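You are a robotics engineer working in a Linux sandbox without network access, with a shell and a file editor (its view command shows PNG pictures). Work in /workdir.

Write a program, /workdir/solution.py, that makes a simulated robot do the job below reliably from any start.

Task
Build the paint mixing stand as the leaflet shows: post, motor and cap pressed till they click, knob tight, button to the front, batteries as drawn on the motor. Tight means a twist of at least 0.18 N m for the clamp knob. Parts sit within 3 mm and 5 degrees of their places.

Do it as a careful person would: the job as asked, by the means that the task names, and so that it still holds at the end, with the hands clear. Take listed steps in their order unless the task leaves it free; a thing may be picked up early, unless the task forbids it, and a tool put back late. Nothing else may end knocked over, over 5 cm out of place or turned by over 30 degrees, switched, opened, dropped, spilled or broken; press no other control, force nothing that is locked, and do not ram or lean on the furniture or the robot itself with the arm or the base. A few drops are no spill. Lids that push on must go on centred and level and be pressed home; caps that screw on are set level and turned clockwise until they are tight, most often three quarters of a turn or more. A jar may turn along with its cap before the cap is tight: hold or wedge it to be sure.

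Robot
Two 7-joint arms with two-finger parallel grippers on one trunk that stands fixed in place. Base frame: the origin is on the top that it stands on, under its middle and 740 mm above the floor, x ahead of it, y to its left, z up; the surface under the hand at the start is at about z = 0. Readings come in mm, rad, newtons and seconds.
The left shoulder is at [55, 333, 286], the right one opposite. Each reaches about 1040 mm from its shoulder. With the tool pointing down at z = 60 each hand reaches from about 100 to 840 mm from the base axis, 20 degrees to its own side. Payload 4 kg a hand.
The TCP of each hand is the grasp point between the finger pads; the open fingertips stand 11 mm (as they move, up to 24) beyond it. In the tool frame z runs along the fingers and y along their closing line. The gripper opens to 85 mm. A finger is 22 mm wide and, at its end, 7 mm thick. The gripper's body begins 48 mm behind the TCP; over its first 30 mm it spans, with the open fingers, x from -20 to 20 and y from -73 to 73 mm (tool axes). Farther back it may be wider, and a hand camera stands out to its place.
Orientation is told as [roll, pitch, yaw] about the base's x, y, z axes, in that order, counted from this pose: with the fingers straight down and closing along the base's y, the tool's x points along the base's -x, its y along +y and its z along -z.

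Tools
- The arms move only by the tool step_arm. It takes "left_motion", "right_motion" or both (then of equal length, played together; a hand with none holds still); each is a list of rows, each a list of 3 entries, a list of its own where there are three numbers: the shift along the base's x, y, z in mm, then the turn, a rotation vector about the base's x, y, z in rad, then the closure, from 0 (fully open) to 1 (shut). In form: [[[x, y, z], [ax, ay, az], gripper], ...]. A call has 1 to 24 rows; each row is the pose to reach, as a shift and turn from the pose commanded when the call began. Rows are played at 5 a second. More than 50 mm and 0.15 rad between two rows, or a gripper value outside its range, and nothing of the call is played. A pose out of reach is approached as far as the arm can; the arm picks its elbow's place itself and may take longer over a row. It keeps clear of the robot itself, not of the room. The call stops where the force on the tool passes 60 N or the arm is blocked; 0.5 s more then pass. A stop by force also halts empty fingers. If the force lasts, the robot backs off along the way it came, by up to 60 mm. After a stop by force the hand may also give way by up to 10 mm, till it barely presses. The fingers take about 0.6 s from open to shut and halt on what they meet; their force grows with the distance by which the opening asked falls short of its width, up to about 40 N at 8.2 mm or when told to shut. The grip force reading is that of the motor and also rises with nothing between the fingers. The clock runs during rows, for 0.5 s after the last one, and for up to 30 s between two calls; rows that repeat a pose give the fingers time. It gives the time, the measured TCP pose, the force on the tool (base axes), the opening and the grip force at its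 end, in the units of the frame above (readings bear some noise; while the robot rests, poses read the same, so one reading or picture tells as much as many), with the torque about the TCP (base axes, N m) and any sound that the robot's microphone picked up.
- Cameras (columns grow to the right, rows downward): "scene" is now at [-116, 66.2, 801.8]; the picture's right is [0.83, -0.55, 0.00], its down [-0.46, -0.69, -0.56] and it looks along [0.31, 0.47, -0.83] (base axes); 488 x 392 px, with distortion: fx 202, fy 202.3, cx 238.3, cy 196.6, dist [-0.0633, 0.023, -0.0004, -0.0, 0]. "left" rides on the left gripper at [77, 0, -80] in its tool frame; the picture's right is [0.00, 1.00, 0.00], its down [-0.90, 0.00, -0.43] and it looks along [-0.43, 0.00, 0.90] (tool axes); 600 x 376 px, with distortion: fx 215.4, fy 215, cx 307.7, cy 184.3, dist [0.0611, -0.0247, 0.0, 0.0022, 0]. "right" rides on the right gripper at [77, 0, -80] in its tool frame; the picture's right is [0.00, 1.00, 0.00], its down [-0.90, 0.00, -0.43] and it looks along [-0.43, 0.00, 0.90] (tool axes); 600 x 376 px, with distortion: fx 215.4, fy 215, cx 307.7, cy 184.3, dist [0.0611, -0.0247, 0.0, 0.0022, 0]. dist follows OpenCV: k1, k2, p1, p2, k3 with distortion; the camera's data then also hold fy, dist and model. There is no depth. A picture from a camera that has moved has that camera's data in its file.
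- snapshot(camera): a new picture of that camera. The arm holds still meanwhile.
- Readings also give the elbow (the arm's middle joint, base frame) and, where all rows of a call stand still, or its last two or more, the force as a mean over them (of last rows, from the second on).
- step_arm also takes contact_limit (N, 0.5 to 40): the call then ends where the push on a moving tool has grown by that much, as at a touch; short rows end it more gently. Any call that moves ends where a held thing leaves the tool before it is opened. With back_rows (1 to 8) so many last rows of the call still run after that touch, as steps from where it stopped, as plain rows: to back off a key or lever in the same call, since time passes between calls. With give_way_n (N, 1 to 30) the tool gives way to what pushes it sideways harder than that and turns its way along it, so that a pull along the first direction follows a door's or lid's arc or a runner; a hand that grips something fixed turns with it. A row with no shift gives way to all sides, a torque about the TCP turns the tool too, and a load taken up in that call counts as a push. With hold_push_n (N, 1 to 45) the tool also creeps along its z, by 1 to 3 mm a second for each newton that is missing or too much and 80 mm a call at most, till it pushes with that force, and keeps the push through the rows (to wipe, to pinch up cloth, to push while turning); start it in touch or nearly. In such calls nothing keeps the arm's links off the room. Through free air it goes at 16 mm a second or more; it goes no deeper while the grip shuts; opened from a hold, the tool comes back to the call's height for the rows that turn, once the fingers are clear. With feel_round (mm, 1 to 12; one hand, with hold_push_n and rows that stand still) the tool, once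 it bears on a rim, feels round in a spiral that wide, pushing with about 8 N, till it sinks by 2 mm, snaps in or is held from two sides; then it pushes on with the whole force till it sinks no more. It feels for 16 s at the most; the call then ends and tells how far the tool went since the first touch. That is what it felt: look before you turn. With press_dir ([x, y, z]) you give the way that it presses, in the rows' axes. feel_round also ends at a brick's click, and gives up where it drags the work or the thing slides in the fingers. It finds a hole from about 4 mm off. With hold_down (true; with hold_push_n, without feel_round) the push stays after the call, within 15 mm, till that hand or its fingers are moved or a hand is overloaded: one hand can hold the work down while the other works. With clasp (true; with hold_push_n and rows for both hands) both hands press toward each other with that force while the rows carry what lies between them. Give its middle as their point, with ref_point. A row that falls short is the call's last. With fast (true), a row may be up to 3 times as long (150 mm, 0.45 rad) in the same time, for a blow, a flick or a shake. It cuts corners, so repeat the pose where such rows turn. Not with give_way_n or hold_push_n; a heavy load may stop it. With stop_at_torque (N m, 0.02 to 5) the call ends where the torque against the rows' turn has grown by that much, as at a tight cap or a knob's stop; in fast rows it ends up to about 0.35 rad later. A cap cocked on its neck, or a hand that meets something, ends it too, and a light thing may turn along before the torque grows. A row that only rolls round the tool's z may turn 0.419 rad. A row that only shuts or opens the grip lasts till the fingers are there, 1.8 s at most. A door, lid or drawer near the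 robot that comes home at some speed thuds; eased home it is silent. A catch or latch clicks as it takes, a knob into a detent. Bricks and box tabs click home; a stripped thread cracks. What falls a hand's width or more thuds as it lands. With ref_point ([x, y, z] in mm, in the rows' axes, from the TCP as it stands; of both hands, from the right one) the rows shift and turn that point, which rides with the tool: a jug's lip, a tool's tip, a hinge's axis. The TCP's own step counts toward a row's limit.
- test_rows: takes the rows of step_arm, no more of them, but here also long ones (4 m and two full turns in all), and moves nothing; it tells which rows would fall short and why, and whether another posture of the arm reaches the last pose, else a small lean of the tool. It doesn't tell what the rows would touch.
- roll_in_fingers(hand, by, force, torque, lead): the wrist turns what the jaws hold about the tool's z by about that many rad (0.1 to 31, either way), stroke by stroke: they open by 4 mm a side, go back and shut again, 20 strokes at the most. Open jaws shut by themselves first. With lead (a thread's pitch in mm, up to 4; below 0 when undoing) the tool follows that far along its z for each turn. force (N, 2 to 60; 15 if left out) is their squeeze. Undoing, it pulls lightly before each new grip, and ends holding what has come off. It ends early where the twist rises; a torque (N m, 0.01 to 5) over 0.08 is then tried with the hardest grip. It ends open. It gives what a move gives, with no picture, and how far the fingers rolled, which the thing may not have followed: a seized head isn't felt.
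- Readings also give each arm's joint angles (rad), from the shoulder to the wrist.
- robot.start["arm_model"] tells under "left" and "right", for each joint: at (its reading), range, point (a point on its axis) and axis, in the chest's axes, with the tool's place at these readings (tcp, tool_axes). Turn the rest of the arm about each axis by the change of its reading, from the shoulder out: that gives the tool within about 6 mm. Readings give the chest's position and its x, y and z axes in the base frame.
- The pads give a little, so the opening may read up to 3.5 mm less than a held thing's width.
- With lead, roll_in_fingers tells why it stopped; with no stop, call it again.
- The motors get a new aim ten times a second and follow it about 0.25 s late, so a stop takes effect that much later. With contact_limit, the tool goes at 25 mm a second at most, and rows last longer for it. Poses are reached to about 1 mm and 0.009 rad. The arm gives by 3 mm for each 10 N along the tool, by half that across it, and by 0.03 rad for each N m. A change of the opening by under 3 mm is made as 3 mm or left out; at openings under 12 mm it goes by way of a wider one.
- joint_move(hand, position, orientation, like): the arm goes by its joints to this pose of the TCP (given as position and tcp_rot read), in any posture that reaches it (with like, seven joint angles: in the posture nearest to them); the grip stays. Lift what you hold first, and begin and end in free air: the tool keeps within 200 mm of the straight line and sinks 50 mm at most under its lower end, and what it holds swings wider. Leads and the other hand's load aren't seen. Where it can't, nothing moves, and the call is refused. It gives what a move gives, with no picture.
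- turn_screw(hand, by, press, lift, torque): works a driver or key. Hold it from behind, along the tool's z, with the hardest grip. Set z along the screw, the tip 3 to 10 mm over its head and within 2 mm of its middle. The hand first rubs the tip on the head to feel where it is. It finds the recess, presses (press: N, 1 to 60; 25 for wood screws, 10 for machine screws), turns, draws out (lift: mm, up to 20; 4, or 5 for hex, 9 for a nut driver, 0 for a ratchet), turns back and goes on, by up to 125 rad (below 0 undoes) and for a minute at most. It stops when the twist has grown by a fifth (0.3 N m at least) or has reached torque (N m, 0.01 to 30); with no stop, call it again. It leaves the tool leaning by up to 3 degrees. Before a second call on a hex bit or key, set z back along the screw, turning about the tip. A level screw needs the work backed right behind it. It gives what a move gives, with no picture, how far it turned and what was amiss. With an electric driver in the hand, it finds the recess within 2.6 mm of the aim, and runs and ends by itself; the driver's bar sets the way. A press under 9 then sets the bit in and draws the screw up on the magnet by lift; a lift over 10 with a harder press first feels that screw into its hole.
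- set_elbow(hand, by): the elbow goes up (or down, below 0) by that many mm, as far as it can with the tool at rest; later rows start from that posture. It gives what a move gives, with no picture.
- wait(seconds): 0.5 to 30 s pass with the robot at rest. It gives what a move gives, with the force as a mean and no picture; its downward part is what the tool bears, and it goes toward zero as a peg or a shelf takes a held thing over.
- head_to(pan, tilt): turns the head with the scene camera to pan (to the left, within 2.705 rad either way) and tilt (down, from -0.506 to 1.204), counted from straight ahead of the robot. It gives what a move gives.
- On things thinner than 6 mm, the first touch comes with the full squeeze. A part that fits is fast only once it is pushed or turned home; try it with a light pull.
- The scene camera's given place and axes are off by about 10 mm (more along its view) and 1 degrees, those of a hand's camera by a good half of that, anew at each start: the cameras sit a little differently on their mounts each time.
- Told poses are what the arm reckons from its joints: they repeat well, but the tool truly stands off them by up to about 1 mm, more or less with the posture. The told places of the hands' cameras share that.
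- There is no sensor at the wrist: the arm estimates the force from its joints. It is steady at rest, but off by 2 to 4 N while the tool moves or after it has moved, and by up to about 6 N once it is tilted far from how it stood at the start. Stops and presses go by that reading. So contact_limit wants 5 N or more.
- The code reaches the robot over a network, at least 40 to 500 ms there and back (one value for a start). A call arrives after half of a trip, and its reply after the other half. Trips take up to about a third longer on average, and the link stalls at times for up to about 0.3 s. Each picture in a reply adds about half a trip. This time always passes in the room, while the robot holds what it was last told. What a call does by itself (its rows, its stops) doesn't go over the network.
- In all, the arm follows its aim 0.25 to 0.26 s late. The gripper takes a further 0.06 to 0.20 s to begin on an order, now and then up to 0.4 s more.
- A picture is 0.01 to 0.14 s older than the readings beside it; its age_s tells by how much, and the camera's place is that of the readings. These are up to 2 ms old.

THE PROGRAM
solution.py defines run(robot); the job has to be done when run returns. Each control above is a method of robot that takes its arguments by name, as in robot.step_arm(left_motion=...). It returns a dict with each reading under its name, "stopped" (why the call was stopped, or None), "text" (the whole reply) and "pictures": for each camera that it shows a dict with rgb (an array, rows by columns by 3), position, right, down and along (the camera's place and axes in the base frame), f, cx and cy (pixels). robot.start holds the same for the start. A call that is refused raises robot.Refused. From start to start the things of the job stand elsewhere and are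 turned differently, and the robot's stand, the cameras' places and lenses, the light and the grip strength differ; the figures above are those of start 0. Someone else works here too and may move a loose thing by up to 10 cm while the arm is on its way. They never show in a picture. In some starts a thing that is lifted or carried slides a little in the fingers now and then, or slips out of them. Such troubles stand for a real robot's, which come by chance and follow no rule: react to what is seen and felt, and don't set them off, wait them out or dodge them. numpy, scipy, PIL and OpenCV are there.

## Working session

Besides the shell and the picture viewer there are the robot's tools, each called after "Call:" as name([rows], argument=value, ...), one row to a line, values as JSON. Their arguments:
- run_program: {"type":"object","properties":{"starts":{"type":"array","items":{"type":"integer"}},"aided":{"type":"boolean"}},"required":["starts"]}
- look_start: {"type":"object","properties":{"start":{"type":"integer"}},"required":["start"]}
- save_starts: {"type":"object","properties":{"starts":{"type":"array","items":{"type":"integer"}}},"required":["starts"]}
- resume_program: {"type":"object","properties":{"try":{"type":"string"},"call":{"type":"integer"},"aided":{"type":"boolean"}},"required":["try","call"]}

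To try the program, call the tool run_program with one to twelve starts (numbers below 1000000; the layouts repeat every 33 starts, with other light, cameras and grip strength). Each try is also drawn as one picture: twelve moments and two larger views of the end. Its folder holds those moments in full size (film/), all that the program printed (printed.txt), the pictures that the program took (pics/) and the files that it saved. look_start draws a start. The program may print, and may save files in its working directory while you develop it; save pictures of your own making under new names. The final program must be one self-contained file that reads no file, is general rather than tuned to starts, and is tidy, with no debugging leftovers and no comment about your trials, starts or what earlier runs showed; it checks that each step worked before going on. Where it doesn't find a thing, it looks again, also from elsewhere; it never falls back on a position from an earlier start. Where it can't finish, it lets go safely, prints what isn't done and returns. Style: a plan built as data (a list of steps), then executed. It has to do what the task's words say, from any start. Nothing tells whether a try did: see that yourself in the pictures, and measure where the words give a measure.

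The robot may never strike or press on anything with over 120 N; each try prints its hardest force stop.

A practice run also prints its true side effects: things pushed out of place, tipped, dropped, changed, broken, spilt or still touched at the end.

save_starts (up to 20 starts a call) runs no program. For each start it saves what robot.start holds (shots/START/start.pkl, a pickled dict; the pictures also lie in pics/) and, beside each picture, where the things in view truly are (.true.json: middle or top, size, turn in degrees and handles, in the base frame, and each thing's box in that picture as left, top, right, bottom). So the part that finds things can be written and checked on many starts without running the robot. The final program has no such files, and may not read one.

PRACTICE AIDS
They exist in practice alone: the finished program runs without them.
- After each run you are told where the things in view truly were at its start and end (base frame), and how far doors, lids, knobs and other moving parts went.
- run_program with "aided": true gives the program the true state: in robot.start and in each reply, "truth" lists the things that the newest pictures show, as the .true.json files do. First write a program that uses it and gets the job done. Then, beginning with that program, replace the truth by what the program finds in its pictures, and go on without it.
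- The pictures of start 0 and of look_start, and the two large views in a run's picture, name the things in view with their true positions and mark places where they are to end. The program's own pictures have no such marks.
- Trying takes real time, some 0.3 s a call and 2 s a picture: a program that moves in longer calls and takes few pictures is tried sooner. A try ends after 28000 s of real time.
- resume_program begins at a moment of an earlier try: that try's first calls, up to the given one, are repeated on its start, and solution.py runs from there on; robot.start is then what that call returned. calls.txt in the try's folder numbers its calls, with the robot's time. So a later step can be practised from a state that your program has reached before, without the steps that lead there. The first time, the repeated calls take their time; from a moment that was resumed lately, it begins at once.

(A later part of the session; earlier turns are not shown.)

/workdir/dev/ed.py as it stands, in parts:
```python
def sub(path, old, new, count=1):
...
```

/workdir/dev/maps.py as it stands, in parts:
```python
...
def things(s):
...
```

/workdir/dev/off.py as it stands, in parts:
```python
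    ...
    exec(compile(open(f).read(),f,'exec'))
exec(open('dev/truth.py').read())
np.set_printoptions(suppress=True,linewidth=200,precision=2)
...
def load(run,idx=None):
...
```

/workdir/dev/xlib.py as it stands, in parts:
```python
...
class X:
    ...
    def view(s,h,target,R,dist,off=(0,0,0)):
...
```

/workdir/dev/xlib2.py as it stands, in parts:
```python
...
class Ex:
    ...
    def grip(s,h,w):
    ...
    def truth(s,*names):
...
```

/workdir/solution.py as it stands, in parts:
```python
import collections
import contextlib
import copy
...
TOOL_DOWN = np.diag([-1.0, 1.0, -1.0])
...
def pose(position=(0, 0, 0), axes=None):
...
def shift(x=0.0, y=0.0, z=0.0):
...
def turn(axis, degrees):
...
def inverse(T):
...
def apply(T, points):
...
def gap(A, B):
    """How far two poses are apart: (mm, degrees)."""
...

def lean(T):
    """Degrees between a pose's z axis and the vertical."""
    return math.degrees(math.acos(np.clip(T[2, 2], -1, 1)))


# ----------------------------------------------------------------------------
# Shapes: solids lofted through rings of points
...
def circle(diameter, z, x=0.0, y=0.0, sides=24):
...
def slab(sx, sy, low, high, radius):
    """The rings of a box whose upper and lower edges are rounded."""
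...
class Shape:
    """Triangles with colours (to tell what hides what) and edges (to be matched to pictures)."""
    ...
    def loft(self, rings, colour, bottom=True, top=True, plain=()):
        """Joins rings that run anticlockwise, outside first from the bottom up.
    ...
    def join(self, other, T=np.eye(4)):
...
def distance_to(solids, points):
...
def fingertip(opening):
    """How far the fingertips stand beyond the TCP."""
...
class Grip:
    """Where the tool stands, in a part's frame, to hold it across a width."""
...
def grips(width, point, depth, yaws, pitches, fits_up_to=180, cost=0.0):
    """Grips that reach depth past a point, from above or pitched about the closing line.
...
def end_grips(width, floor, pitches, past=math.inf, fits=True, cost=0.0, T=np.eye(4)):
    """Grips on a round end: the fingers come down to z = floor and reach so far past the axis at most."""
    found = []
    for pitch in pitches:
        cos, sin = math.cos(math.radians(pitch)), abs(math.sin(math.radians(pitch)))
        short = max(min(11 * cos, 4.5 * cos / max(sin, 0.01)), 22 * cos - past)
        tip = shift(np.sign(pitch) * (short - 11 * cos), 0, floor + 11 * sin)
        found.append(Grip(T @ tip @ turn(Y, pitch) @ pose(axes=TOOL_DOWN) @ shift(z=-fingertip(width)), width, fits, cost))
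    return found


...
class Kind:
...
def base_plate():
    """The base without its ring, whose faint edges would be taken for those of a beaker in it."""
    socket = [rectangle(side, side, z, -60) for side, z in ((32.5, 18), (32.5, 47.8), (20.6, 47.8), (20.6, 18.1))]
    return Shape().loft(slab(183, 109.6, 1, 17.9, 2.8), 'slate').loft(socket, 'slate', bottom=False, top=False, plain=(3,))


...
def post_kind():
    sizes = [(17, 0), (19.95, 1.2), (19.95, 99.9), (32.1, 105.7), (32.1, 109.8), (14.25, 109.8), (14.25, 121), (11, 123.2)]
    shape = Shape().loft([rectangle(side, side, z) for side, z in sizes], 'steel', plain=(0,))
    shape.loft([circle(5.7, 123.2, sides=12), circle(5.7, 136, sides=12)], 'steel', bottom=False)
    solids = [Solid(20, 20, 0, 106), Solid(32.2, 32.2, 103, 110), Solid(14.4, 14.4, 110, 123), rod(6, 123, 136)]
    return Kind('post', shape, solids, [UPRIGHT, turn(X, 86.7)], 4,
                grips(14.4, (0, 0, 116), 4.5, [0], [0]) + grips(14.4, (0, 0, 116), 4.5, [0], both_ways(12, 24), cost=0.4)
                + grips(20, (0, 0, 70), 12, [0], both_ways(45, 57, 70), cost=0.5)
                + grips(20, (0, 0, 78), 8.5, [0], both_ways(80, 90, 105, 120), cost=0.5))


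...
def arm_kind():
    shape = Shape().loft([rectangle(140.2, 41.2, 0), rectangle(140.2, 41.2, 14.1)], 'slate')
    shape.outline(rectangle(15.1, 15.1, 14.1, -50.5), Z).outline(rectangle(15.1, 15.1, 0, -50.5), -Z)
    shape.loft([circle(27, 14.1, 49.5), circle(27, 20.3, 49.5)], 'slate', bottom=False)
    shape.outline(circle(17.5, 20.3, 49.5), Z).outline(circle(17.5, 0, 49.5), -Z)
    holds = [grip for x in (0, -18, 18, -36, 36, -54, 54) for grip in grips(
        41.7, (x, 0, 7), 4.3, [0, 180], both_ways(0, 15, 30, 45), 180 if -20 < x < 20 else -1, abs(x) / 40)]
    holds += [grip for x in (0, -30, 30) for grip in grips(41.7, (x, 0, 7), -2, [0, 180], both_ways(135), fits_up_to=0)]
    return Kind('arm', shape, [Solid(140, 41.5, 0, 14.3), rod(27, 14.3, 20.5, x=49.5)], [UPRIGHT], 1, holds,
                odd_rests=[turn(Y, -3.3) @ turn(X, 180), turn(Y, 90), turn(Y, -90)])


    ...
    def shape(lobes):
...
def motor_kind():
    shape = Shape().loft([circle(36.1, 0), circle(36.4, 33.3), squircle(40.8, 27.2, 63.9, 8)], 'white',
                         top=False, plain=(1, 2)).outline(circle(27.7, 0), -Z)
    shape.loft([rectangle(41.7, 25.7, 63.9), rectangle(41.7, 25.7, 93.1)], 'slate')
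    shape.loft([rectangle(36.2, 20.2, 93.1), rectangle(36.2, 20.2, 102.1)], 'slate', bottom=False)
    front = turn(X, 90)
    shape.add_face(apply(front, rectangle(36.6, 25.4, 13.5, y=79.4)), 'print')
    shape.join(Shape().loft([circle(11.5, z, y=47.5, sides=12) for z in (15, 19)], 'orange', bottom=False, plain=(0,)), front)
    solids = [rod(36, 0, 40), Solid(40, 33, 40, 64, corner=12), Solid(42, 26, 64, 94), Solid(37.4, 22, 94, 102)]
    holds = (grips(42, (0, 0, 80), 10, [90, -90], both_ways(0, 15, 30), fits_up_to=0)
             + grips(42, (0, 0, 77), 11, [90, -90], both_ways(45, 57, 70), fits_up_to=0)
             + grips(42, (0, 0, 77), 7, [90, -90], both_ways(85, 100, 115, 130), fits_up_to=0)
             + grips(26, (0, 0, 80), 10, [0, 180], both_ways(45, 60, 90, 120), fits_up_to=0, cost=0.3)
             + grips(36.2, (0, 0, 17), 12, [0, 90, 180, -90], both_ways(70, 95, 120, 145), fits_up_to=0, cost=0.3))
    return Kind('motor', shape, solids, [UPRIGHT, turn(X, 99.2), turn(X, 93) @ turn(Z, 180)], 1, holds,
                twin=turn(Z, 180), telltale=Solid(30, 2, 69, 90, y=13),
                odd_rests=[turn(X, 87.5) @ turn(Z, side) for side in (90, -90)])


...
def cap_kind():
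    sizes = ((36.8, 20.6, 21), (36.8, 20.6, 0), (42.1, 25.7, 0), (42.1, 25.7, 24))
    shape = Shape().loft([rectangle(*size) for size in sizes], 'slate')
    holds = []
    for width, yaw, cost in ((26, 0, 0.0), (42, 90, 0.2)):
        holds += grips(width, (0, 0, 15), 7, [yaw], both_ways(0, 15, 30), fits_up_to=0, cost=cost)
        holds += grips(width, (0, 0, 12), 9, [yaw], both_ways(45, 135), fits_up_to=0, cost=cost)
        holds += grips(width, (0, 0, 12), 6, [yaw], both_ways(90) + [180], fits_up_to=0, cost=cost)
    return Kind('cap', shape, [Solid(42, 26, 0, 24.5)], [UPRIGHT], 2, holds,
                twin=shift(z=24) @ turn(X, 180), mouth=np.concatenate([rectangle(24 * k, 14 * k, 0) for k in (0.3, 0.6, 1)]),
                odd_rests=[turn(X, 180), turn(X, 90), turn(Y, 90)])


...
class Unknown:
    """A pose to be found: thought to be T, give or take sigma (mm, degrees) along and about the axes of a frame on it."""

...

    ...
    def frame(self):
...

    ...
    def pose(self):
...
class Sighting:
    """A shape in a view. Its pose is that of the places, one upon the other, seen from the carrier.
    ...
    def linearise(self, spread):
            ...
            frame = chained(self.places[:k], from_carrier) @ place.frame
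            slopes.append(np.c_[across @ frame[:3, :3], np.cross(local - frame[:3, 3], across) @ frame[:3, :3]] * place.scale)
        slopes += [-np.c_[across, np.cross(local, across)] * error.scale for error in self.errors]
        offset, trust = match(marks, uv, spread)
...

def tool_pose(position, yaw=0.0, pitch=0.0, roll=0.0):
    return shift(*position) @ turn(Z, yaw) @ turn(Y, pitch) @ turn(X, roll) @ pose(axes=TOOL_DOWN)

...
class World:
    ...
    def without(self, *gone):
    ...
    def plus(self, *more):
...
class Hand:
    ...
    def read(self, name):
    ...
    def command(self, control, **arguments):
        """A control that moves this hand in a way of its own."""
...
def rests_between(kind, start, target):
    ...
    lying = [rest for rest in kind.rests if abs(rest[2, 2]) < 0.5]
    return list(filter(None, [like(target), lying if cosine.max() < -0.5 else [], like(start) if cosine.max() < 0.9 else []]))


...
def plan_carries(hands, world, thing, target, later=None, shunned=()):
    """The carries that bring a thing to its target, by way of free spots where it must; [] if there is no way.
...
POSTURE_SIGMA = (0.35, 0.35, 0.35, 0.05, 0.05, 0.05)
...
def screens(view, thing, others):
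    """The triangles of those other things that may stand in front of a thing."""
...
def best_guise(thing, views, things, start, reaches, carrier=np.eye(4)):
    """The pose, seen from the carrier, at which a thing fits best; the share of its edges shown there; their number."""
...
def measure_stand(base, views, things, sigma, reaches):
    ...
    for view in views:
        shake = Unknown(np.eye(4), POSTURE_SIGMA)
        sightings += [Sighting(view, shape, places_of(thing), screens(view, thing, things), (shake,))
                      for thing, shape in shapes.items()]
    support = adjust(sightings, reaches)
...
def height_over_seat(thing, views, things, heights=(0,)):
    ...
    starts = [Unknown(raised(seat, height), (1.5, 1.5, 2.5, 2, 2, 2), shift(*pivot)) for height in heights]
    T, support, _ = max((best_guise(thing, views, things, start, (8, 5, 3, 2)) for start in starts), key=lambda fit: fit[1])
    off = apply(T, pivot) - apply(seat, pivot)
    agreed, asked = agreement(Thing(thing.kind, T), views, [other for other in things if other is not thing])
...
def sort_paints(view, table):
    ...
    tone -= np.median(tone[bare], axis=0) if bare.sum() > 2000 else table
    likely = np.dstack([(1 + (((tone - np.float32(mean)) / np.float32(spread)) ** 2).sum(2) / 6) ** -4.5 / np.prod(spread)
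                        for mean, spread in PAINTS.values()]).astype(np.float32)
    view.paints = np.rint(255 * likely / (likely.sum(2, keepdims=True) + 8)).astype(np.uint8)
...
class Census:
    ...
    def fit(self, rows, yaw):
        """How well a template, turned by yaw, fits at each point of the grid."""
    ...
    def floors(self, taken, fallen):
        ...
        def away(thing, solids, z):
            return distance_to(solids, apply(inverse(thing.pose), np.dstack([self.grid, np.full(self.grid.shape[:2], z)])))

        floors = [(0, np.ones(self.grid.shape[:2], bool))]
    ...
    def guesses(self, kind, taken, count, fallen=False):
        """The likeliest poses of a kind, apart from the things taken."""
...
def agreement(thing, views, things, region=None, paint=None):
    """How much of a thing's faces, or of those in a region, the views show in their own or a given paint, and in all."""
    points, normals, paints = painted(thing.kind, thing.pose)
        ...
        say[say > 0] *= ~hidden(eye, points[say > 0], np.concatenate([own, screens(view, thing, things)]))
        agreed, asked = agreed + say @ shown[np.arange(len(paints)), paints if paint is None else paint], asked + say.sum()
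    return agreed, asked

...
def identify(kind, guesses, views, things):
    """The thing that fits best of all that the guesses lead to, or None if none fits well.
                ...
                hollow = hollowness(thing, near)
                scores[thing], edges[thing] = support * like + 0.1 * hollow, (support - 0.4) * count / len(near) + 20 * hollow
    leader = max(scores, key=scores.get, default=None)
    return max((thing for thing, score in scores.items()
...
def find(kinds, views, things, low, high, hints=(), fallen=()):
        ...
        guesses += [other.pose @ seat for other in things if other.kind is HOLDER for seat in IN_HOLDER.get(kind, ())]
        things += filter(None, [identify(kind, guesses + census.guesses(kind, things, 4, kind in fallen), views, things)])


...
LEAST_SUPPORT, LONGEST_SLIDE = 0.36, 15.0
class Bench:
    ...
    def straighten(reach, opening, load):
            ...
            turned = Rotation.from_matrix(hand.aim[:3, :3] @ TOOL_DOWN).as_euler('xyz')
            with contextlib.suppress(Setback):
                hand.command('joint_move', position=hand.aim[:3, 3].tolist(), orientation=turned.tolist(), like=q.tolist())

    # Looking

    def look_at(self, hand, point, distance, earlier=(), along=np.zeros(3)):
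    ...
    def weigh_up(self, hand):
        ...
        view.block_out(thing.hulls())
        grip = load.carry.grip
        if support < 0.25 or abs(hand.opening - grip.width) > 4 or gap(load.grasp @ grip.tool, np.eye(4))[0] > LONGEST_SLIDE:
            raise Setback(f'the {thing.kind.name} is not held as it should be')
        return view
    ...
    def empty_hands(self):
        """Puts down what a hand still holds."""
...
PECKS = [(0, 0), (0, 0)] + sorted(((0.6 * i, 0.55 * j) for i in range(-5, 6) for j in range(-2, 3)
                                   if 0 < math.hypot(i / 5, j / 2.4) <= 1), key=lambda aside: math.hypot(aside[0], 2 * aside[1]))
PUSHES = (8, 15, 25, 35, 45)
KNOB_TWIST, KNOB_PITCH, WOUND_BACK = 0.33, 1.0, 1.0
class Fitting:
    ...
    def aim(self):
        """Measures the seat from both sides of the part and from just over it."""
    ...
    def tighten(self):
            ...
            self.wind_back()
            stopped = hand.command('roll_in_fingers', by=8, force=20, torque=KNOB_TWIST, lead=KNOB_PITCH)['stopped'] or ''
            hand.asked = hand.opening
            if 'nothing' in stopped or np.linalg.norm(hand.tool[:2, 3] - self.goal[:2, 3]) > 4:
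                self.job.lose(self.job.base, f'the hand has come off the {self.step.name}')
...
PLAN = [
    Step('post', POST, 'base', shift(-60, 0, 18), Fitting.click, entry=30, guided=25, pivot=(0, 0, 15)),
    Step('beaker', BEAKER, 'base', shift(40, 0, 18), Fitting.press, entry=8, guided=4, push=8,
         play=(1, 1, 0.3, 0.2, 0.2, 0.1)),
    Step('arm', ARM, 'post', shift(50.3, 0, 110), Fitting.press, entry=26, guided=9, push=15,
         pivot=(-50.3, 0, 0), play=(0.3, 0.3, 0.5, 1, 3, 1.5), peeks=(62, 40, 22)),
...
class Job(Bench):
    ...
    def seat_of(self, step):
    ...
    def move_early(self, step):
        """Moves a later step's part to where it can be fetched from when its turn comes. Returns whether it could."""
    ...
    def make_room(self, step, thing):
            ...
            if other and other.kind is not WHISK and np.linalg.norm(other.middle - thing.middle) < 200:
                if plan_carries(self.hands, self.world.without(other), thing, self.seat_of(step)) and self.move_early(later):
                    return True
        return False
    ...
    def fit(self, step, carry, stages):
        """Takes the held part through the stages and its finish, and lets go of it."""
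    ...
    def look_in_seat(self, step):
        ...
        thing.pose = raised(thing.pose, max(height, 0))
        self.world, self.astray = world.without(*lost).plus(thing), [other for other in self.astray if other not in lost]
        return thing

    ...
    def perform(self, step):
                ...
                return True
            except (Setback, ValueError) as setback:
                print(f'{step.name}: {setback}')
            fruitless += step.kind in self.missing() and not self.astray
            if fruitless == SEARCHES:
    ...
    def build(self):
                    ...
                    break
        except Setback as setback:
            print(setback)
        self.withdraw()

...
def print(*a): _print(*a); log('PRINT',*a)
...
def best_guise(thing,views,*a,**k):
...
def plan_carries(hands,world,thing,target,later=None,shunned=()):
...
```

```bash
cd /workdir && cp -r src /tmp/src_bak7 && python - <<'E'
exec(open('dev/ed.py').read())
sub('a', '''def lean(T):
    """Degrees between a pose's z axis and the vertical."""
    return math.degrees(math.acos(np.clip(T[2, 2], -1, 1)))


''', '')
t=open('dev/truth.py').read()
if 'def lean' not in t: open('dev/truth.py','w').write("def lean(T): return math.degrees(math.acos(np.clip(T[2, 2], -1, 1)))\n"+t)
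sub('a', 'import collections\n', '''"""Builds the paint mixing stand.

The hands' cameras survey the table; each part is found by its paints and measured by fitting its shape to the edges
in the pictures. The steps of PLAN are then done in the leaflet's order: a part is fetched, regripped on the way where
it must be, aimed at its seat by eye, felt into it and made fast. Each step is checked by depth, click or twist and
by eye. After a setback, whatever has moved or fallen is looked for and the step is tried again.
"""
import collections
''')
sub('e', '''def tool_pose(position, yaw=0.0, pitch=0.0, roll=0.0):
    return shift(*position) @ turn(Z, yaw) @ turn(Y, pitch) @ turn(X, roll) @ pose(axes=TOOL_DOWN)''',
'''def tool_pose(position, yaw=0.0, pitch=0.0):
    return shift(*position) @ turn(Z, yaw) @ turn(Y, pitch) @ pose(axes=TOOL_DOWN)''')
sub('c', '''        found.append(Grip(T @ tip @ turn(Y, pitch) @ pose(axes=TOOL_DOWN) @ shift(z=-fingertip(width)), width, fits, cost))
''', '''        tool = T @ tip @ turn(Y, pitch) @ pose(axes=TOOL_DOWN) @ shift(z=-fingertip(width))
        found.append(Grip(tool, width, fits, cost))
''')
sub('c', '''    return Shape().loft(slab(183, 109.6, 1, 17.9, 2.8), 'slate').loft(socket, 'slate', bottom=False, top=False, plain=(3,))
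''', '''    shape = Shape().loft(slab(183, 109.6, 1, 17.9, 2.8), 'slate')
    return shape.loft(socket, 'slate', bottom=False, top=False, plain=(3,))
''')
sub('c', '''(32.1, 109.8), (14.25, 109.8), (14.25, 121), (11, 123.2)]''', '''(32.1, 109.8),
             (14.25, 109.8), (14.25, 121), (11, 123.2)]''')
sub('c', '''                grips(14.4, (0, 0, 116), 4.5, [0], [0]) + grips(''', '''                grips(14.4, (0, 0, 116), 4.5, [0], [0])
                + grips(''')
sub('c', '''    shape.join(Shape().loft([circle(11.5, z, y=47.5, sides=12) for z in (15, 19)], 'orange', bottom=False, plain=(0,)), front)
''', '''    button = Shape().loft([circle(11.5, z, y=47.5, sides=12) for z in (15, 19)], 'orange', bottom=False, plain=(0,))
    shape.join(button, front)
''')
sub('c', '''turn(X, 180), mouth=np.concatenate(''', '''turn(X, 180),
                mouth=np.concatenate(''')
sub('d', '''"""A pose to be found: thought to be T, give or take sigma (mm, degrees) along and about the axes of a frame on it."""''',
 '''"""A pose to be found: T, give or take sigma (mm, degrees) along and about the axes of a frame on it."""''')
sub('d', '''            slopes.append(np.c_[across @ frame[:3, :3], np.cross(local - frame[:3, 3], across) @ frame[:3, :3]] * place.scale)
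''', '''            axes, levers = frame[:3, :3], local - frame[:3, 3]
            slopes.append(np.c_[across @ axes, np.cross(levers, across) @ axes] * place.scale)
''')
sub('h', '''    return list(filter(None, [like(target), lying if cosine.max() < -0.5 else [], like(start) if cosine.max() < 0.9 else []]))
''', '''    groups = like(target), lying if cosine.max() < -0.5 else [], like(start) if cosine.max() < 0.9 else []
    return [group for group in groups if group]
''')
sub('i', '''    T, support, _ = max((best_guise(thing, views, things, start, (8, 5, 3, 2)) for start in starts), key=lambda fit: fit[1])
''', '''    fits = [best_guise(thing, views, things, start, (8, 5, 3, 2)) for start in starts]
    T, support, _ = max(fits, key=lambda fit: fit[1])
''')
sub('j', '''** -4.5 / np.prod(spread)
                        for mean''', '''** -4.5
                        / np.prod(spread) for mean''')
sub('j', '''            return distance_to(solids, apply(inverse(thing.pose), np.dstack([self.grid, np.full(self.grid.shape[:2], z)])))
''', '''            points = np.dstack([self.grid, np.full(self.grid.shape[:2], z)])
            return distance_to(solids, apply(inverse(thing.pose), points))
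''')
sub('j', '''"""How much of a thing's faces, or of those in a region, the views show in their own or a given paint, and in all."""''',
 '''"""How much of a thing's faces, or of a region, the views show in their own or a given paint, and in all."""''')
sub('j', '''        agreed, asked = agreed + say @ shown[np.arange(len(paints)), paints if paint is None else paint], asked + say.sum()
''', '''        agreed += say @ shown[np.arange(len(paints)), paints if paint is None else paint]
        asked += say.sum()
''')
sub('j', '''                scores[thing], edges[thing] = support * like + 0.1 * hollow, (support - 0.4) * count / len(near) + 20 * hollow
''', '''                scores[thing] = support * like + 0.1 * hollow
                edges[thing] = (support - 0.4) * count / len(near) + 20 * hollow
''')
sub('j', '''        things += filter(None, [identify(kind, guesses + census.guesses(kind, things, 4, kind in fallen), views, things)])
''', '''        guesses += census.guesses(kind, things, 4, kind in fallen)
        if thing := identify(kind, guesses, views, things):
            things.append(thing)
''')
sub('k', '''            shake = Unknown(np.eye(4), POSTURE_SIGMA)
            sightings += [Sighting(view, thing.kind.shape, (place,), screens(view, thing, things), (errors[view.side], shake))
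''', '''            moves = errors[view.side], Unknown(np.eye(4), POSTURE_SIGMA)
            sightings += [Sighting(view, thing.kind.shape, (place,), screens(view, thing, things), moves)
''')
sub('m', '''                hand.command('joint_move', position=hand.aim[:3, 3].tolist(), orientation=turned.tolist(), like=q.tolist())
''', '''                hand.command('joint_move', position=hand.aim[:3, 3].tolist(), orientation=turned.tolist(),
                             like=q.tolist())
''')
sub('m', '''        grip = load.carry.grip
        if support < 0.25 or abs(hand.opening - grip.width) > 4 or gap(load.grasp @ grip.tool, np.eye(4))[0] > LONGEST_SLIDE:
''', '''        slide = gap(load.grasp @ load.carry.grip.tool, np.eye(4))[0]
        if support < 0.25 or abs(hand.opening - load.carry.grip.width) > 4 or slide > LONGEST_SLIDE:
''')
sub('n', '''<= 1), key=lambda aside''', '''<= 1),
                                  key=lambda aside''')
sub('n', '''            stopped = hand.command('roll_in_fingers', by=8, force=20, torque=KNOB_TWIST, lead=KNOB_PITCH)['stopped'] or ''
            hand.asked = hand.opening
''', '''            reply = hand.command('roll_in_fingers', by=8, force=20, torque=KNOB_TWIST, lead=KNOB_PITCH)
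            hand.asked, stopped = hand.opening, reply['stopped'] or ''
''')
sub('y', '''                if plan_carries(self.hands, self.world.without(other), thing, self.seat_of(step)) and self.move_early(later):
''', '''                helps = plan_carries(self.hands, self.world.without(other), thing, self.seat_of(step))
                if helps and self.move_early(later):
''')
sub('y', '''        self.world, self.astray = world.without(*lost).plus(thing), [other for other in self.astray if other not in lost]
''', '''        self.world = world.without(*lost).plus(thing)
        self.astray = [other for other in self.astray if other not in lost]
''')
sub('y', '''        with contextlib.suppress(Setback):
            self.empty_hands()
        for hand in self.hands:
            with contextlib.suppress(Setback):
''', '''        for _ in range(3):
            with contextlib.suppress(Setback, ValueError):
                self.empty_hands()
        for hand in self.hands:
            with contextlib.suppress(Setback, ValueError):
''')
sub('y', '''        except Setback as setback:
            print(setback)
''', '''        except (Setback, ValueError) as setback:
            print(setback)
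''')
E
awk 'length>120{print FILENAME":"FNR": "$0}' src/*.py; python dev/unused.py
cat > dev/final.sh <<'E'
#!/bin/bash
cd /workdir; python - <<'P'
import glob
open('solution.py','w').write('\n\n\n'.join(open(f).read().strip('\n') for f in sorted(glob.glob('src/[a-y]_*.py')))+'\n')
P
cd /tmp && python -c "exec(open('/workdir/solution.py').read());print('loaded')"; wc /workdir/solution.py
E
chmod +x dev/final.sh; dev/final.sh; python dev/u3.py '026' pass arm; grep -n "open(\|pickle\|truth\|start[0-9]\|trial" solution.py
```

```text
Counter({115: 28, 120: 7})
loaded
  2748  15714 133292 /workdir/solution.py
arm 8 mean [ 0.56  0.21 -0.02  0.74] sd [0.72 0.57 0.15 0.04] worst 026_start59[-0.4   1.46] 026_start67[1.66 0.51] 026_start64[ 1.51 -0.59]
1410:        trials = [(functools.partial(Reach.low_path, heights=GLIDE_HEIGHTS[:3]), 10)] if self.kind.level else []
1411:        for path, count in trials + [(Reach.path, 3)]:
```

```bash
cd /workdir && sed -i 's/trials = \[(functools/low_first = [(functools/; s/for path, count in trials + /for path, count in low_first + /' src/h_plan.py && awk 'length>120{print FILENAME":"FNR}' src/*.py; dev/final.sh; md5sum solution.py
```

```text
loaded
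  2748  15714 133298 /workdir/solution.py
df4f247f7aeab32edaa8ccaa11c8589d  solution.py
```

Call:
run_program(starts=[1001,1005,1009,1013,1017,1021,1025,1029,1033,1037])

```text
start 1001: the program ran to its end; ended at 792 s after 291 calls; force stops 0; side effects: none; picture: runs/027_start1001/film.png
truly, at the start (base frame, mm): green mixing beaker middle [171.0, 318.0, 39.0], turned -107.0 degrees; mixer arm middle [123.0, 501.0, 10.0], turned -112.0 degrees; long whisk middle [367.0, 190.0, 101.0], turned -91.0 degrees; red-tipped battery middle [246.0, 231.0, 25.0], turned 27.0 degrees; red-tipped battery middle [368.0, 242.0, 31.0], turned -91.0 degrees; square post middle [384.0, 622.0, 68.0], turned -102.0 degrees; clamp knob middle [158.0, 658.0, 10.0], turned -68.0 degrees; mixer motor middle [225.0, 578.0, 51.0], turned -94.0 degrees; battery cap middle [239.0, 142.0, 12.0], turned -110.0 degrees; orange spinner arm middle [335.0, 60.0, 13.0], turned 0.0 degrees; blue spinner arm middle [335.0, -5.0, 13.0], turned 0.0 degrees; whisk holder middle [368.0, 237.0, 74.0], turned -91.0 degrees; spinner leaflet middle [569.0, -140.0, 133.0], turned -90.0 degrees; canvas peg middle [185.0, 60.0, 15.0], turned -90.0 degrees; spinner base middle [310.0, -140.0, 40.0], turned -90.0 degrees; canvas peg middle [185.0, 5.0, 15.0], turned -90.0 degrees
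truly, at the end (base frame, mm): green mixing beaker middle [300.0, 387.0, 57.0], turned -123.0 degrees; mixer arm middle [297.0, 437.0, 138.0], turned -88.0 degrees; long whisk middle [298.0, 388.0, 101.0], turned -110.0 degrees; square post middle [295.0, 487.0, 86.0], turned -88.0 degrees; clamp knob middle [295.0, 487.0, 152.0], turned -97.0 degrees; mixer motor middle [297.0, 387.0, 194.0], turned -88.0 degrees; battery cap middle [298.0, 387.0, 249.0], turned -88.0 degrees; square canvas middle [345.0, -365.0, 43.0], turned -90.0 degrees; canvas rest middle [345.0, -365.0, 18.0], turned -90.0 degrees
The paint mixing stand is built.

start 1005: the program ran to its end; ended at 978 s after 377 calls; force stops 0; side effects: none; picture: runs/027_start1005/film.png
truly, at the start (base frame, mm): green mixing beaker middle [143.0, -2.0, 39.0], turned 120.0 degrees; mixer arm middle [182.0, 172.0, 10.0], turned -82.0 degrees; long whisk middle [354.0, -64.0, 101.0], turned -85.0 degrees; red-tipped battery middle [23.0, 184.0, 25.0], turned 37.0 degrees; red-tipped battery middle [349.0, -13.0, 31.0], turned -85.0 degrees; square post middle [381.0, 441.0, 14.0], turned 165.0 degrees; clamp knob middle [201.0, 313.0, 10.0], turned -85.0 degrees; mixer motor middle [296.0, 385.0, 19.0], turned -126.0 degrees; battery cap middle [230.0, 34.0, 12.0], turned -79.0 degrees; whisk holder middle [349.0, -18.0, 74.0], turned -85.0 degrees; mixer leaflet middle [541.0, 145.0, 133.0], turned -101.0 degrees; orange spinner arm middle [335.0, -140.0, 13.0], turned 0.0 degrees; blue spinner arm middle [335.0, -205.0, 13.0], turned 0.0 degrees; canvas peg middle [185.0, -140.0, 15.0], turned -90.0 degrees; canvas peg middle [185.0, -195.0, 15.0], turned -90.0 degrees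; mixer stand base middle [295.0, 225.0, 24.0], turned -90.0 degrees
truly, at the end (base frame, mm): green mixing beaker middle [296.0, 185.0, 57.0], turned 109.0 degrees; mixer arm middle [295.0, 235.0, 138.0], turned -90.0 degrees; square post middle [295.0, 285.0, 86.0], turned -90.0 degrees; clamp knob middle [295.0, 285.0, 152.0], turned -90.0 degrees; mixer motor middle [294.0, 185.0, 194.0], turned -90.0 degrees; battery cap middle [295.0, 185.0, 249.0], turned -90.0 degrees; square canvas middle [345.0, -565.0, 43.0], turned -90.0 degrees; canvas rest middle [345.0, -565.0, 18.0], turned -90.0 degrees; slotted hub middle [200.0, -425.0, 15.0], turned -90.0 degrees
arm: the arm has been moved
The paint mixing stand is built.

start 1009: the program ran to its end; ended at 1273 s after 509 calls; force stops 0; side effects: none; picture: runs/027_start1009/film.png
truly, at the start (base frame, mm): green mixing beaker middle [117.0, 52.0, 39.0], turned 165.0 degrees; mixer arm middle [135.0, 205.0, 10.0], turned -102.0 degrees; long whisk middle [369.0, -154.0, 101.0], turned -67.0 degrees; red-tipped battery middle [147.0, -17.0, 25.0], turned 117.0 degrees; red-tipped battery middle [348.0, -107.0, 31.0], turned -67.0 degrees; square post middle [388.0, 354.0, 14.0], turned -137.0 degrees; clamp knob middle [218.0, 338.0, 10.0], turned -140.0 degrees; mixer motor middle [259.0, 260.0, 19.0], turned 78.0 degrees; battery cap middle [195.0, -118.0, 12.0], turned -6.0 degrees; mixer leaflet middle [567.0, 59.0, 133.0], turned -86.0 degrees; whisk holder middle [350.0, -111.0, 74.0], turned -67.0 degrees; orange spinner arm middle [335.0, -240.0, 13.0], turned 0.0 degrees; blue spinner arm middle [335.0, -305.0, 13.0], turned 0.0 degrees; mixer stand base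 middle [295.0, 124.0, 24.0], turned -90.0 degrees; canvas peg middle [185.0, -240.0, 15.0], turned -90.0 degrees; spinner leaflet middle [569.0, -440.0, 133.0], turned -90.0 degrees
truly, at the end (base frame, mm): green mixing beaker middle [294.0, 85.0, 57.0], turned 144.0 degrees; mixer arm middle [296.0, 135.0, 138.0], turned -90.0 degrees; square post middle [295.0, 185.0, 86.0], turned -90.0 degrees; clamp knob middle [295.0, 185.0, 152.0], turned -154.0 degrees; mixer motor middle [294.0, 85.0, 194.0], turned -90.0 degrees; battery cap middle [295.0, 85.0, 249.0], turned 89.0 degrees; square canvas middle [345.0, -665.0, 43.0], turned -90.0 degrees; canvas rest middle [345.0, -665.0, 18.0], turned -90.0 degrees; slotted hub middle [200.0, -525.0, 15.0], turned -90.0 degrees; spinner base middle [310.0, -440.0, 40.0], turned -90.0 degrees; spinner leaflet middle [569.0, -440.0, 133.0], turned -90.0 degrees; thumb nut middle [185.0, -440.0, 7.0], turned -90.0 degrees
arm: a move was stopped: stopped in row 4 (right hand): the held thing left the tool; the commanded pose is now the measured one
motor: the motor is not held as it should be
motor: the motor has slipped out
right battery: a move was stopped: stopped in row 3 (right hand): the held thing left the tool; the commanded pose is now the measured one
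The paint mixing stand is built.

start 1013: the program ran to its end; ended at 1013 s after 341 calls; force stops 0; side effects: none; picture: runs/027_start1013/film.png
truly, at the start (base frame, mm): green mixing beaker middle [44.0, -100.0, 39.0], turned 83.0 degrees; mixer arm middle [32.0, 190.0, 10.0], turned -122.0 degrees; long whisk middle [270.0, -120.0, 101.0], turned -86.0 degrees; red-tipped battery middle [24.0, 80.0, 25.0], turned 91.0 degrees; red-tipped battery middle [267.0, -68.0, 31.0], turned -86.0 degrees; square post middle [345.0, 241.0, 68.0], turned -70.0 degrees; clamp knob middle [265.0, 339.0, 10.0], turned -52.0 degrees; mixer motor middle [163.0, 280.0, 51.0], turned -77.0 degrees; battery cap middle [129.0, -119.0, 12.0], turned -140.0 degrees; mixer leaflet middle [497.0, 20.0, 133.0], turned -87.0 degrees; mixer stand base middle [245.0, 124.0, 24.0], turned -90.0 degrees; orange spinner arm middle [285.0, -240.0, 13.0], turned 0.0 degrees; whisk holder middle [267.0, -73.0, 74.0], turned -86.0 degrees; spinner leaflet middle [519.0, -440.0, 133.0], turned -90.0 degrees; blue spinner arm middle [285.0, -305.0, 13.0], turned 0.0 degrees; canvas peg middle [135.0, -240.0, 15.0], turned -90.0 degrees
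truly, at the end (base frame, mm): green mixing beaker middle [246.0, 85.0, 57.0], turned 129.0 degrees; mixer arm middle [245.0, 135.0, 138.0], turned -91.0 degrees; long whisk middle [245.0, 85.0, 101.0], turned -70.0 degrees; square post middle [245.0, 185.0, 86.0], turned -90.0 degrees; clamp knob middle [245.0, 185.0, 152.0], turned -67.0 degrees; mixer motor middle [244.0, 85.0, 194.0], turned -91.0 degrees; battery cap middle [245.0, 85.0, 249.0], turned -90.0 degrees; square canvas middle [295.0, -665.0, 43.0], turned -90.0 degrees; canvas rest middle [295.0, -665.0, 18.0], turned -90.0 degrees; spinner leaflet middle [519.0, -440.0, 133.0], turned -90.0 degrees; spinner base middle [260.0, -440.0, 40.0], turned -90.0 degrees; slotted hub middle [150.0, -525.0, 15.0], turned -90.0 degrees
The paint mixing stand is built.

start 1017: the program ran to its end; ended at 1032 s after 405 calls; force stops 0; side effects: none; picture: runs/027_start1017/film.png
truly, at the start (base frame, mm): green mixing beaker middle [417.0, 17.0, 39.0], turned -99.0 degrees; mixer arm middle [92.0, 118.0, 10.0], turned 117.0 degrees; long whisk middle [338.0, -6.0, 101.0], turned -90.0 degrees; red-tipped battery middle [266.0, 14.0, 25.0], turned -103.0 degrees; red-tipped battery middle [338.0, 46.0, 31.0], turned -90.0 degrees; square post middle [425.0, 412.0, 14.0], turned 86.0 degrees; clamp knob middle [198.0, 391.0, 10.0], turned -123.0 degrees; mixer motor middle [317.0, 429.0, 19.0], turned -64.0 degrees; battery cap middle [198.0, 73.0, 12.0], turned -77.0 degrees; whisk holder middle [338.0, 41.0, 74.0], turned -90.0 degrees; mixer leaflet middle [573.0, 240.0, 133.0], turned -89.0 degrees; orange spinner arm middle [335.0, -140.0, 13.0], turned 0.0 degrees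; blue spinner arm middle [335.0, -205.0, 13.0], turned 0.0 degrees; canvas peg middle [185.0, -140.0, 15.0], turned -90.0 degrees; mixer stand base middle [295.0, 225.0, 24.0], turned -90.0 degrees; canvas peg middle [185.0, -195.0, 15.0], turned -90.0 degrees
truly, at the end (base frame, mm): green mixing beaker middle [295.0, 186.0, 57.0], turned -87.0 degrees; mixer arm middle [295.0, 235.0, 138.0], turned -90.0 degrees; square post middle [295.0, 286.0, 86.0], turned -89.0 degrees; clamp knob middle [295.0, 285.0, 152.0], turned -125.0 degrees; mixer motor middle [293.0, 186.0, 194.0], turned -90.0 degrees; battery cap middle [294.0, 186.0, 249.0], turned -90.0 degrees; square canvas middle [345.0, -565.0, 43.0], turned -90.0 degrees; canvas rest middle [345.0, -565.0, 18.0], turned -90.0 degrees; slotted hub middle [200.0, -425.0, 15.0], turned -90.0 degrees
The paint mixing stand is built.

start 1021: the program ran to its end; ended at 1032 s after 399 calls; force stops 0; side effects: none; picture: runs/027_start1021/film.png
truly, at the start (base frame, mm): green mixing beaker middle [180.0, 267.0, 39.0], turned -106.0 degrees; mixer arm middle [117.0, 543.0, 10.0], turned 133.0 degrees; long whisk middle [293.0, 192.0, 101.0], turned -105.0 degrees; red-tipped battery middle [384.0, 288.0, 25.0], turned -47.0 degrees; red-tipped battery middle [306.0, 242.0, 31.0], turned -105.0 degrees; square post middle [382.0, 661.0, 14.0], turned -98.0 degrees; clamp knob middle [242.0, 657.0, 10.0], turned 22.0 degrees; mixer motor middle [274.0, 562.0, 51.0], turned -91.0 degrees; battery cap middle [177.0, 144.0, 12.0], turned -64.0 degrees; blue spinner arm middle [335.0, -5.0, 13.0], turned 0.0 degrees; orange spinner arm middle [335.0, 60.0, 13.0], turned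 0.0 degrees; spinner leaflet middle [569.0, -140.0, 133.0], turned -90.0 degrees; spinner base middle [310.0, -140.0, 40.0], turned -90.0 degrees; canvas peg middle [185.0, 5.0, 15.0], turned -90.0 degrees; canvas peg middle [185.0, 60.0, 15.0], turned -90.0 degrees; whisk holder middle [305.0, 238.0, 74.0], turned -105.0 degrees
truly, at the end (base frame, mm): green mixing beaker middle [295.0, 384.0, 57.0], turned -119.0 degrees; mixer arm middle [295.0, 435.0, 138.0], turned -90.0 degrees; square post middle [295.0, 485.0, 86.0], turned 90.0 degrees; clamp knob middle [295.0, 485.0, 152.0], turned -29.0 degrees; mixer motor middle [293.0, 385.0, 194.0], turned -90.0 degrees; battery cap middle [294.0, 385.0, 249.0], turned -90.0 degrees; square canvas middle [345.0, -365.0, 43.0], turned -90.0 degrees; canvas rest middle [345.0, -365.0, 18.0], turned -90.0 degrees
post: a move was stopped: stopped in row 4 (left hand): the held thing left the tool; the commanded pose is now the measured one
The paint mixing stand is built.

start 1025: the program ran to its end; ended at 910 s after 322 calls; force stops 0; side effects: none; picture: runs/027_start1025/film.png
truly, at the start (base frame, mm): green mixing beaker middle [188.0, -34.0, 39.0], turned -20.0 degrees; mixer arm middle [160.0, 193.0, 10.0], turned 100.0 degrees; long whisk middle [302.0, -115.0, 101.0], turned -91.0 degrees; red-tipped battery middle [366.0, -55.0, 25.0], turned 158.0 degrees; red-tipped battery middle [303.0, -63.0, 31.0], turned -91.0 degrees; square post middle [399.0, 345.0, 68.0], turned -122.0 degrees; clamp knob middle [280.0, 340.0, 10.0], turned -74.0 degrees; mixer motor middle [273.0, 275.0, 19.0], turned 95.0 degrees; battery cap middle [186.0, -151.0, 12.0], turned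 -70.0 degrees; mixer leaflet middle [544.0, 58.0, 133.0], turned -80.0 degrees; whisk holder middle [303.0, -68.0, 74.0], turned -91.0 degrees; orange spinner arm middle [335.0, -240.0, 13.0], turned 0.0 degrees; blue spinner arm middle [335.0, -305.0, 13.0], turned 0.0 degrees; spinner leaflet middle [569.0, -440.0, 133.0], turned -90.0 degrees; canvas peg middle [185.0, -240.0, 15.0], turned -90.0 degrees; mixer stand base middle [295.0, 125.0, 24.0], turned -90.0 degrees
truly, at the end (base frame, mm): green mixing beaker middle [296.0, 84.0, 57.0], turned 12.0 degrees; mixer arm middle [295.0, 135.0, 138.0], turned -90.0 degrees; long whisk middle [294.0, 85.0, 101.0], turned -101.0 degrees; square post middle [295.0, 185.0, 86.0], turned 180.0 degrees; clamp knob middle [295.0, 185.0, 152.0], turned -76.0 degrees; mixer motor middle [294.0, 85.0, 194.0], turned -91.0 degrees; battery cap middle [294.0, 85.0, 249.0], turned -91.0 degrees; square canvas middle [345.0, -665.0, 43.0], turned -90.0 degrees; canvas rest middle [345.0, -665.0, 18.0], turned -90.0 degrees; slotted hub middle [200.0, -525.0, 15.0], turned -90.0 degrees; spinner base middle [310.0, -440.0, 40.0], turned -90.0 degrees; spinner leaflet middle [569.0, -440.0, 133.0], turned -90.0 degrees; thumb nut middle [185.0, -440.0, 7.0], turned -90.0 degrees
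The paint mixing stand is built.

start 1029: the program ran to its end; ended at 997 s after 383 calls; force stops 0; side effects: none; picture: runs/027_start1029/film.png
truly, at the start (base frame, mm): green mixing beaker middle [402.0, 132.0, 39.0], turned -5.0 degrees; mixer arm middle [69.0, 167.0, 10.0], turned 56.0 degrees; long whisk middle [327.0, -148.0, 101.0], turned -94.0 degrees; red-tipped battery middle [262.0, -24.0, 25.0], turned 51.0 degrees; red-tipped battery middle [330.0, -97.0, 31.0], turned -94.0 degrees; square post middle [355.0, 315.0, 14.0], turned 103.0 degrees; clamp knob middle [242.0, 356.0, 10.0], turned -72.0 degrees; mixer motor middle [242.0, 277.0, 19.0], turned -84.0 degrees; battery cap middle [110.0, 19.0, 12.0], turned -106.0 degrees; whisk holder middle [330.0, -102.0, 74.0], turned -94.0 degrees; mixer leaflet middle [555.0, 106.0, 133.0], turned -88.0 degrees; orange spinner arm middle [335.0, -240.0, 13.0], turned 0.0 degrees; mixer stand base middle [295.0, 124.0, 24.0], turned -90.0 degrees; blue spinner arm middle [335.0, -305.0, 13.0], turned 0.0 degrees; canvas peg middle [185.0, -240.0, 15.0], turned -90.0 degrees; spinner leaflet middle [569.0, -440.0, 133.0], turned -90.0 degrees
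truly, at the end (base frame, mm): green mixing beaker middle [296.0, 85.0, 57.0], turned -21.0 degrees; mixer arm middle [295.0, 135.0, 138.0], turned -90.0 degrees; long whisk middle [294.0, 86.0, 101.0], turned -43.0 degrees; square post middle [295.0, 185.0, 86.0], turned -180.0 degrees; clamp knob middle [295.0, 185.0, 152.0], turned -75.0 degrees; mixer motor middle [293.0, 85.0, 194.0], turned -91.0 degrees; battery cap middle [294.0, 85.0, 249.0], turned -91.0 degrees; square canvas middle [345.0, -665.0, 43.0], turned -90.0 degrees; canvas rest middle [345.0, -665.0, 18.0], turned -90.0 degrees; slotted hub middle [200.0, -525.0, 15.0], turned -90.0 degrees; spinner base middle [310.0, -440.0, 40.0], turned -90.0 degrees; spinner leaflet middle [569.0, -440.0, 133.0], turned -90.0 degrees; thumb nut middle [185.0, -440.0, 7.0], turned -90.0 degrees
The paint mixing stand is built.

start 1033: the program ran to its end; ended at 886 s after 346 calls; force stops 0; side effects: none; picture: runs/027_start1033/film.png
truly, at the start (base frame, mm): green mixing beaker middle [412.0, 134.0, 39.0], turned -134.0 degrees; mixer arm middle [63.0, 233.0, 10.0], turned 1.0 degrees; long whisk middle [376.0, -122.0, 101.0], turned -84.0 degrees; red-tipped battery middle [281.0, -132.0, 25.0], turned -157.0 degrees; red-tipped battery middle [371.0, -70.0, 31.0], turned -84.0 degrees; square post middle [371.0, 345.0, 68.0], turned -86.0 degrees; clamp knob middle [348.0, 289.0, 10.0], turned 33.0 degrees; mixer motor middle [196.0, 303.0, 19.0], turned -39.0 degrees; battery cap middle [145.0, -62.0, 12.0], turned 15.0 degrees; mixer leaflet middle [571.0, 140.0, 133.0], turned -91.0 degrees; whisk holder middle [372.0, -75.0, 74.0], turned -84.0 degrees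; mixer stand base middle [295.0, 125.0, 24.0], turned -90.0 degrees; orange spinner arm middle [335.0, -240.0, 13.0], turned 0.0 degrees; blue spinner arm middle [335.0, -305.0, 13.0], turned 0.0 degrees; canvas peg middle [185.0, -240.0, 15.0], turned -90.0 degrees; canvas peg middle [185.0, -295.0, 15.0], turned -90.0 degrees
truly, at the end (base frame, mm): green mixing beaker middle [295.0, 85.0, 57.0], turned -148.0 degrees; mixer arm middle [295.0, 135.0, 138.0], turned -91.0 degrees; square post middle [295.0, 185.0, 86.0], turned -90.0 degrees; clamp knob middle [295.0, 185.0, 152.0], turned -8.0 degrees; mixer motor middle [293.0, 85.0, 194.0], turned -91.0 degrees; battery cap middle [294.0, 85.0, 249.0], turned 89.0 degrees; square canvas middle [345.0, -665.0, 43.0], turned -90.0 degrees; canvas rest middle [345.0, -665.0, 18.0], turned -90.0 degrees; slotted hub middle [200.0, -525.0, 15.0], turned -90.0 degrees; spinner base middle [310.0, -440.0, 40.0], turned -90.0 degrees; spinner leaflet middle [569.0, -440.0, 133.0], turned -90.0 degrees; thumb nut middle [185.0, -440.0, 7.0], turned -90.0 degrees
The paint mixing stand is built.

start 1037: the program ran to its end; ended at 798 s after 299 calls; force stops 0; side effects: none; picture: runs/027_start1037/film.png
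truly, at the start (base frame, mm): green mixing beaker middle [157.0, 62.0, 39.0], turned 171.0 degrees; mixer arm middle [136.0, 204.0, 10.0], turned -132.0 degrees; long whisk middle [357.0, -106.0, 101.0], turned -87.0 degrees; red-tipped battery middle [427.0, -129.0, 25.0], turned -13.0 degrees; red-tipped battery middle [355.0, -54.0, 31.0], turned -87.0 degrees; square post middle [403.0, 349.0, 14.0], turned 139.0 degrees; clamp knob middle [280.0, 314.0, 10.0], turned 80.0 degrees; mixer motor middle [401.0, 187.0, 51.0], turned -107.0 degrees; battery cap middle [259.0, -41.0, 12.0], turned 13.0 degrees; whisk holder middle [355.0, -59.0, 74.0], turned -87.0 degrees; orange spinner arm middle [335.0, -240.0, 13.0], turned 0.0 degrees; mixer stand base middle [295.0, 124.0, 24.0], turned -90.0 degrees; mixer leaflet middle [574.0, 128.0, 133.0], turned -91.0 degrees; blue spinner arm middle [335.0, -305.0, 13.0], turned 0.0 degrees; canvas peg middle [185.0, -240.0, 15.0], turned -90.0 degrees; canvas peg middle [185.0, -295.0, 15.0], turned -90.0 degrees
truly, at the end (base frame, mm): green mixing beaker middle [296.0, 85.0, 57.0], turned 155.0 degrees; mixer arm middle [295.0, 135.0, 138.0], turned -90.0 degrees; long whisk middle [294.0, 85.0, 101.0], turned -59.0 degrees; square post middle [295.0, 185.0, 86.0], turned -90.0 degrees; clamp knob middle [295.0, 185.0, 152.0], turned 83.0 degrees; mixer motor middle [294.0, 85.0, 194.0], turned -90.0 degrees; battery cap middle [295.0, 85.0, 249.0], turned 90.0 degrees; square canvas middle [345.0, -665.0, 43.0], turned -90.0 degrees; canvas rest middle [345.0, -665.0, 18.0], turned -90.0 degrees; slotted hub middle [200.0, -525.0, 15.0], turned -90.0 degrees; spinner base middle [310.0, -440.0, 40.0],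 turned -90.0 degrees; spinner leaflet middle [569.0, -440.0, 133.0], turned -90.0 degrees; thumb nut middle [185.0, -440.0, 7.0], turned -90.0 degrees
The paint mixing stand is built.
```

```bash
cd /workdir && md5sum solution.py && wc -l solution.py && ls runs | tail -15 && ls runs/027_start1001 && cat runs/027_start1001/printed.txt && echo ---- && cat runs/027_start1009/printed.txt && echo ---- && cat runs/027_start1021/printed.txt
```

```text
df4f247f7aeab32edaa8ccaa11c8589d  solution.py
2748 solution.py
026_start64
026_start65
026_start66
026_start67
026_start68
027_start1001
027_start1005
027_start1009
027_start1013
027_start1017
027_start1021
027_start1025
027_start1029
027_start1033
027_start1037
calls.txt
film
film.png
pics
printed.txt
solution.py
The paint mixing stand is built.
----
arm: a move was stopped: stopped in row 4 (right hand): the held thing left the tool; the commanded pose is now the measured one
motor: the motor is not held as it should be
motor: the motor has slipped out
right battery: a move was stopped: stopped in row 3 (right hand): the held thing left the tool; the commanded pose is now the measured one
The paint mixing stand is built.
----
post: a move was stopped: stopped in row 4 (left hand): the held thing left the tool; the commanded pose is now the measured one
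The paint mixing stand is built.
```

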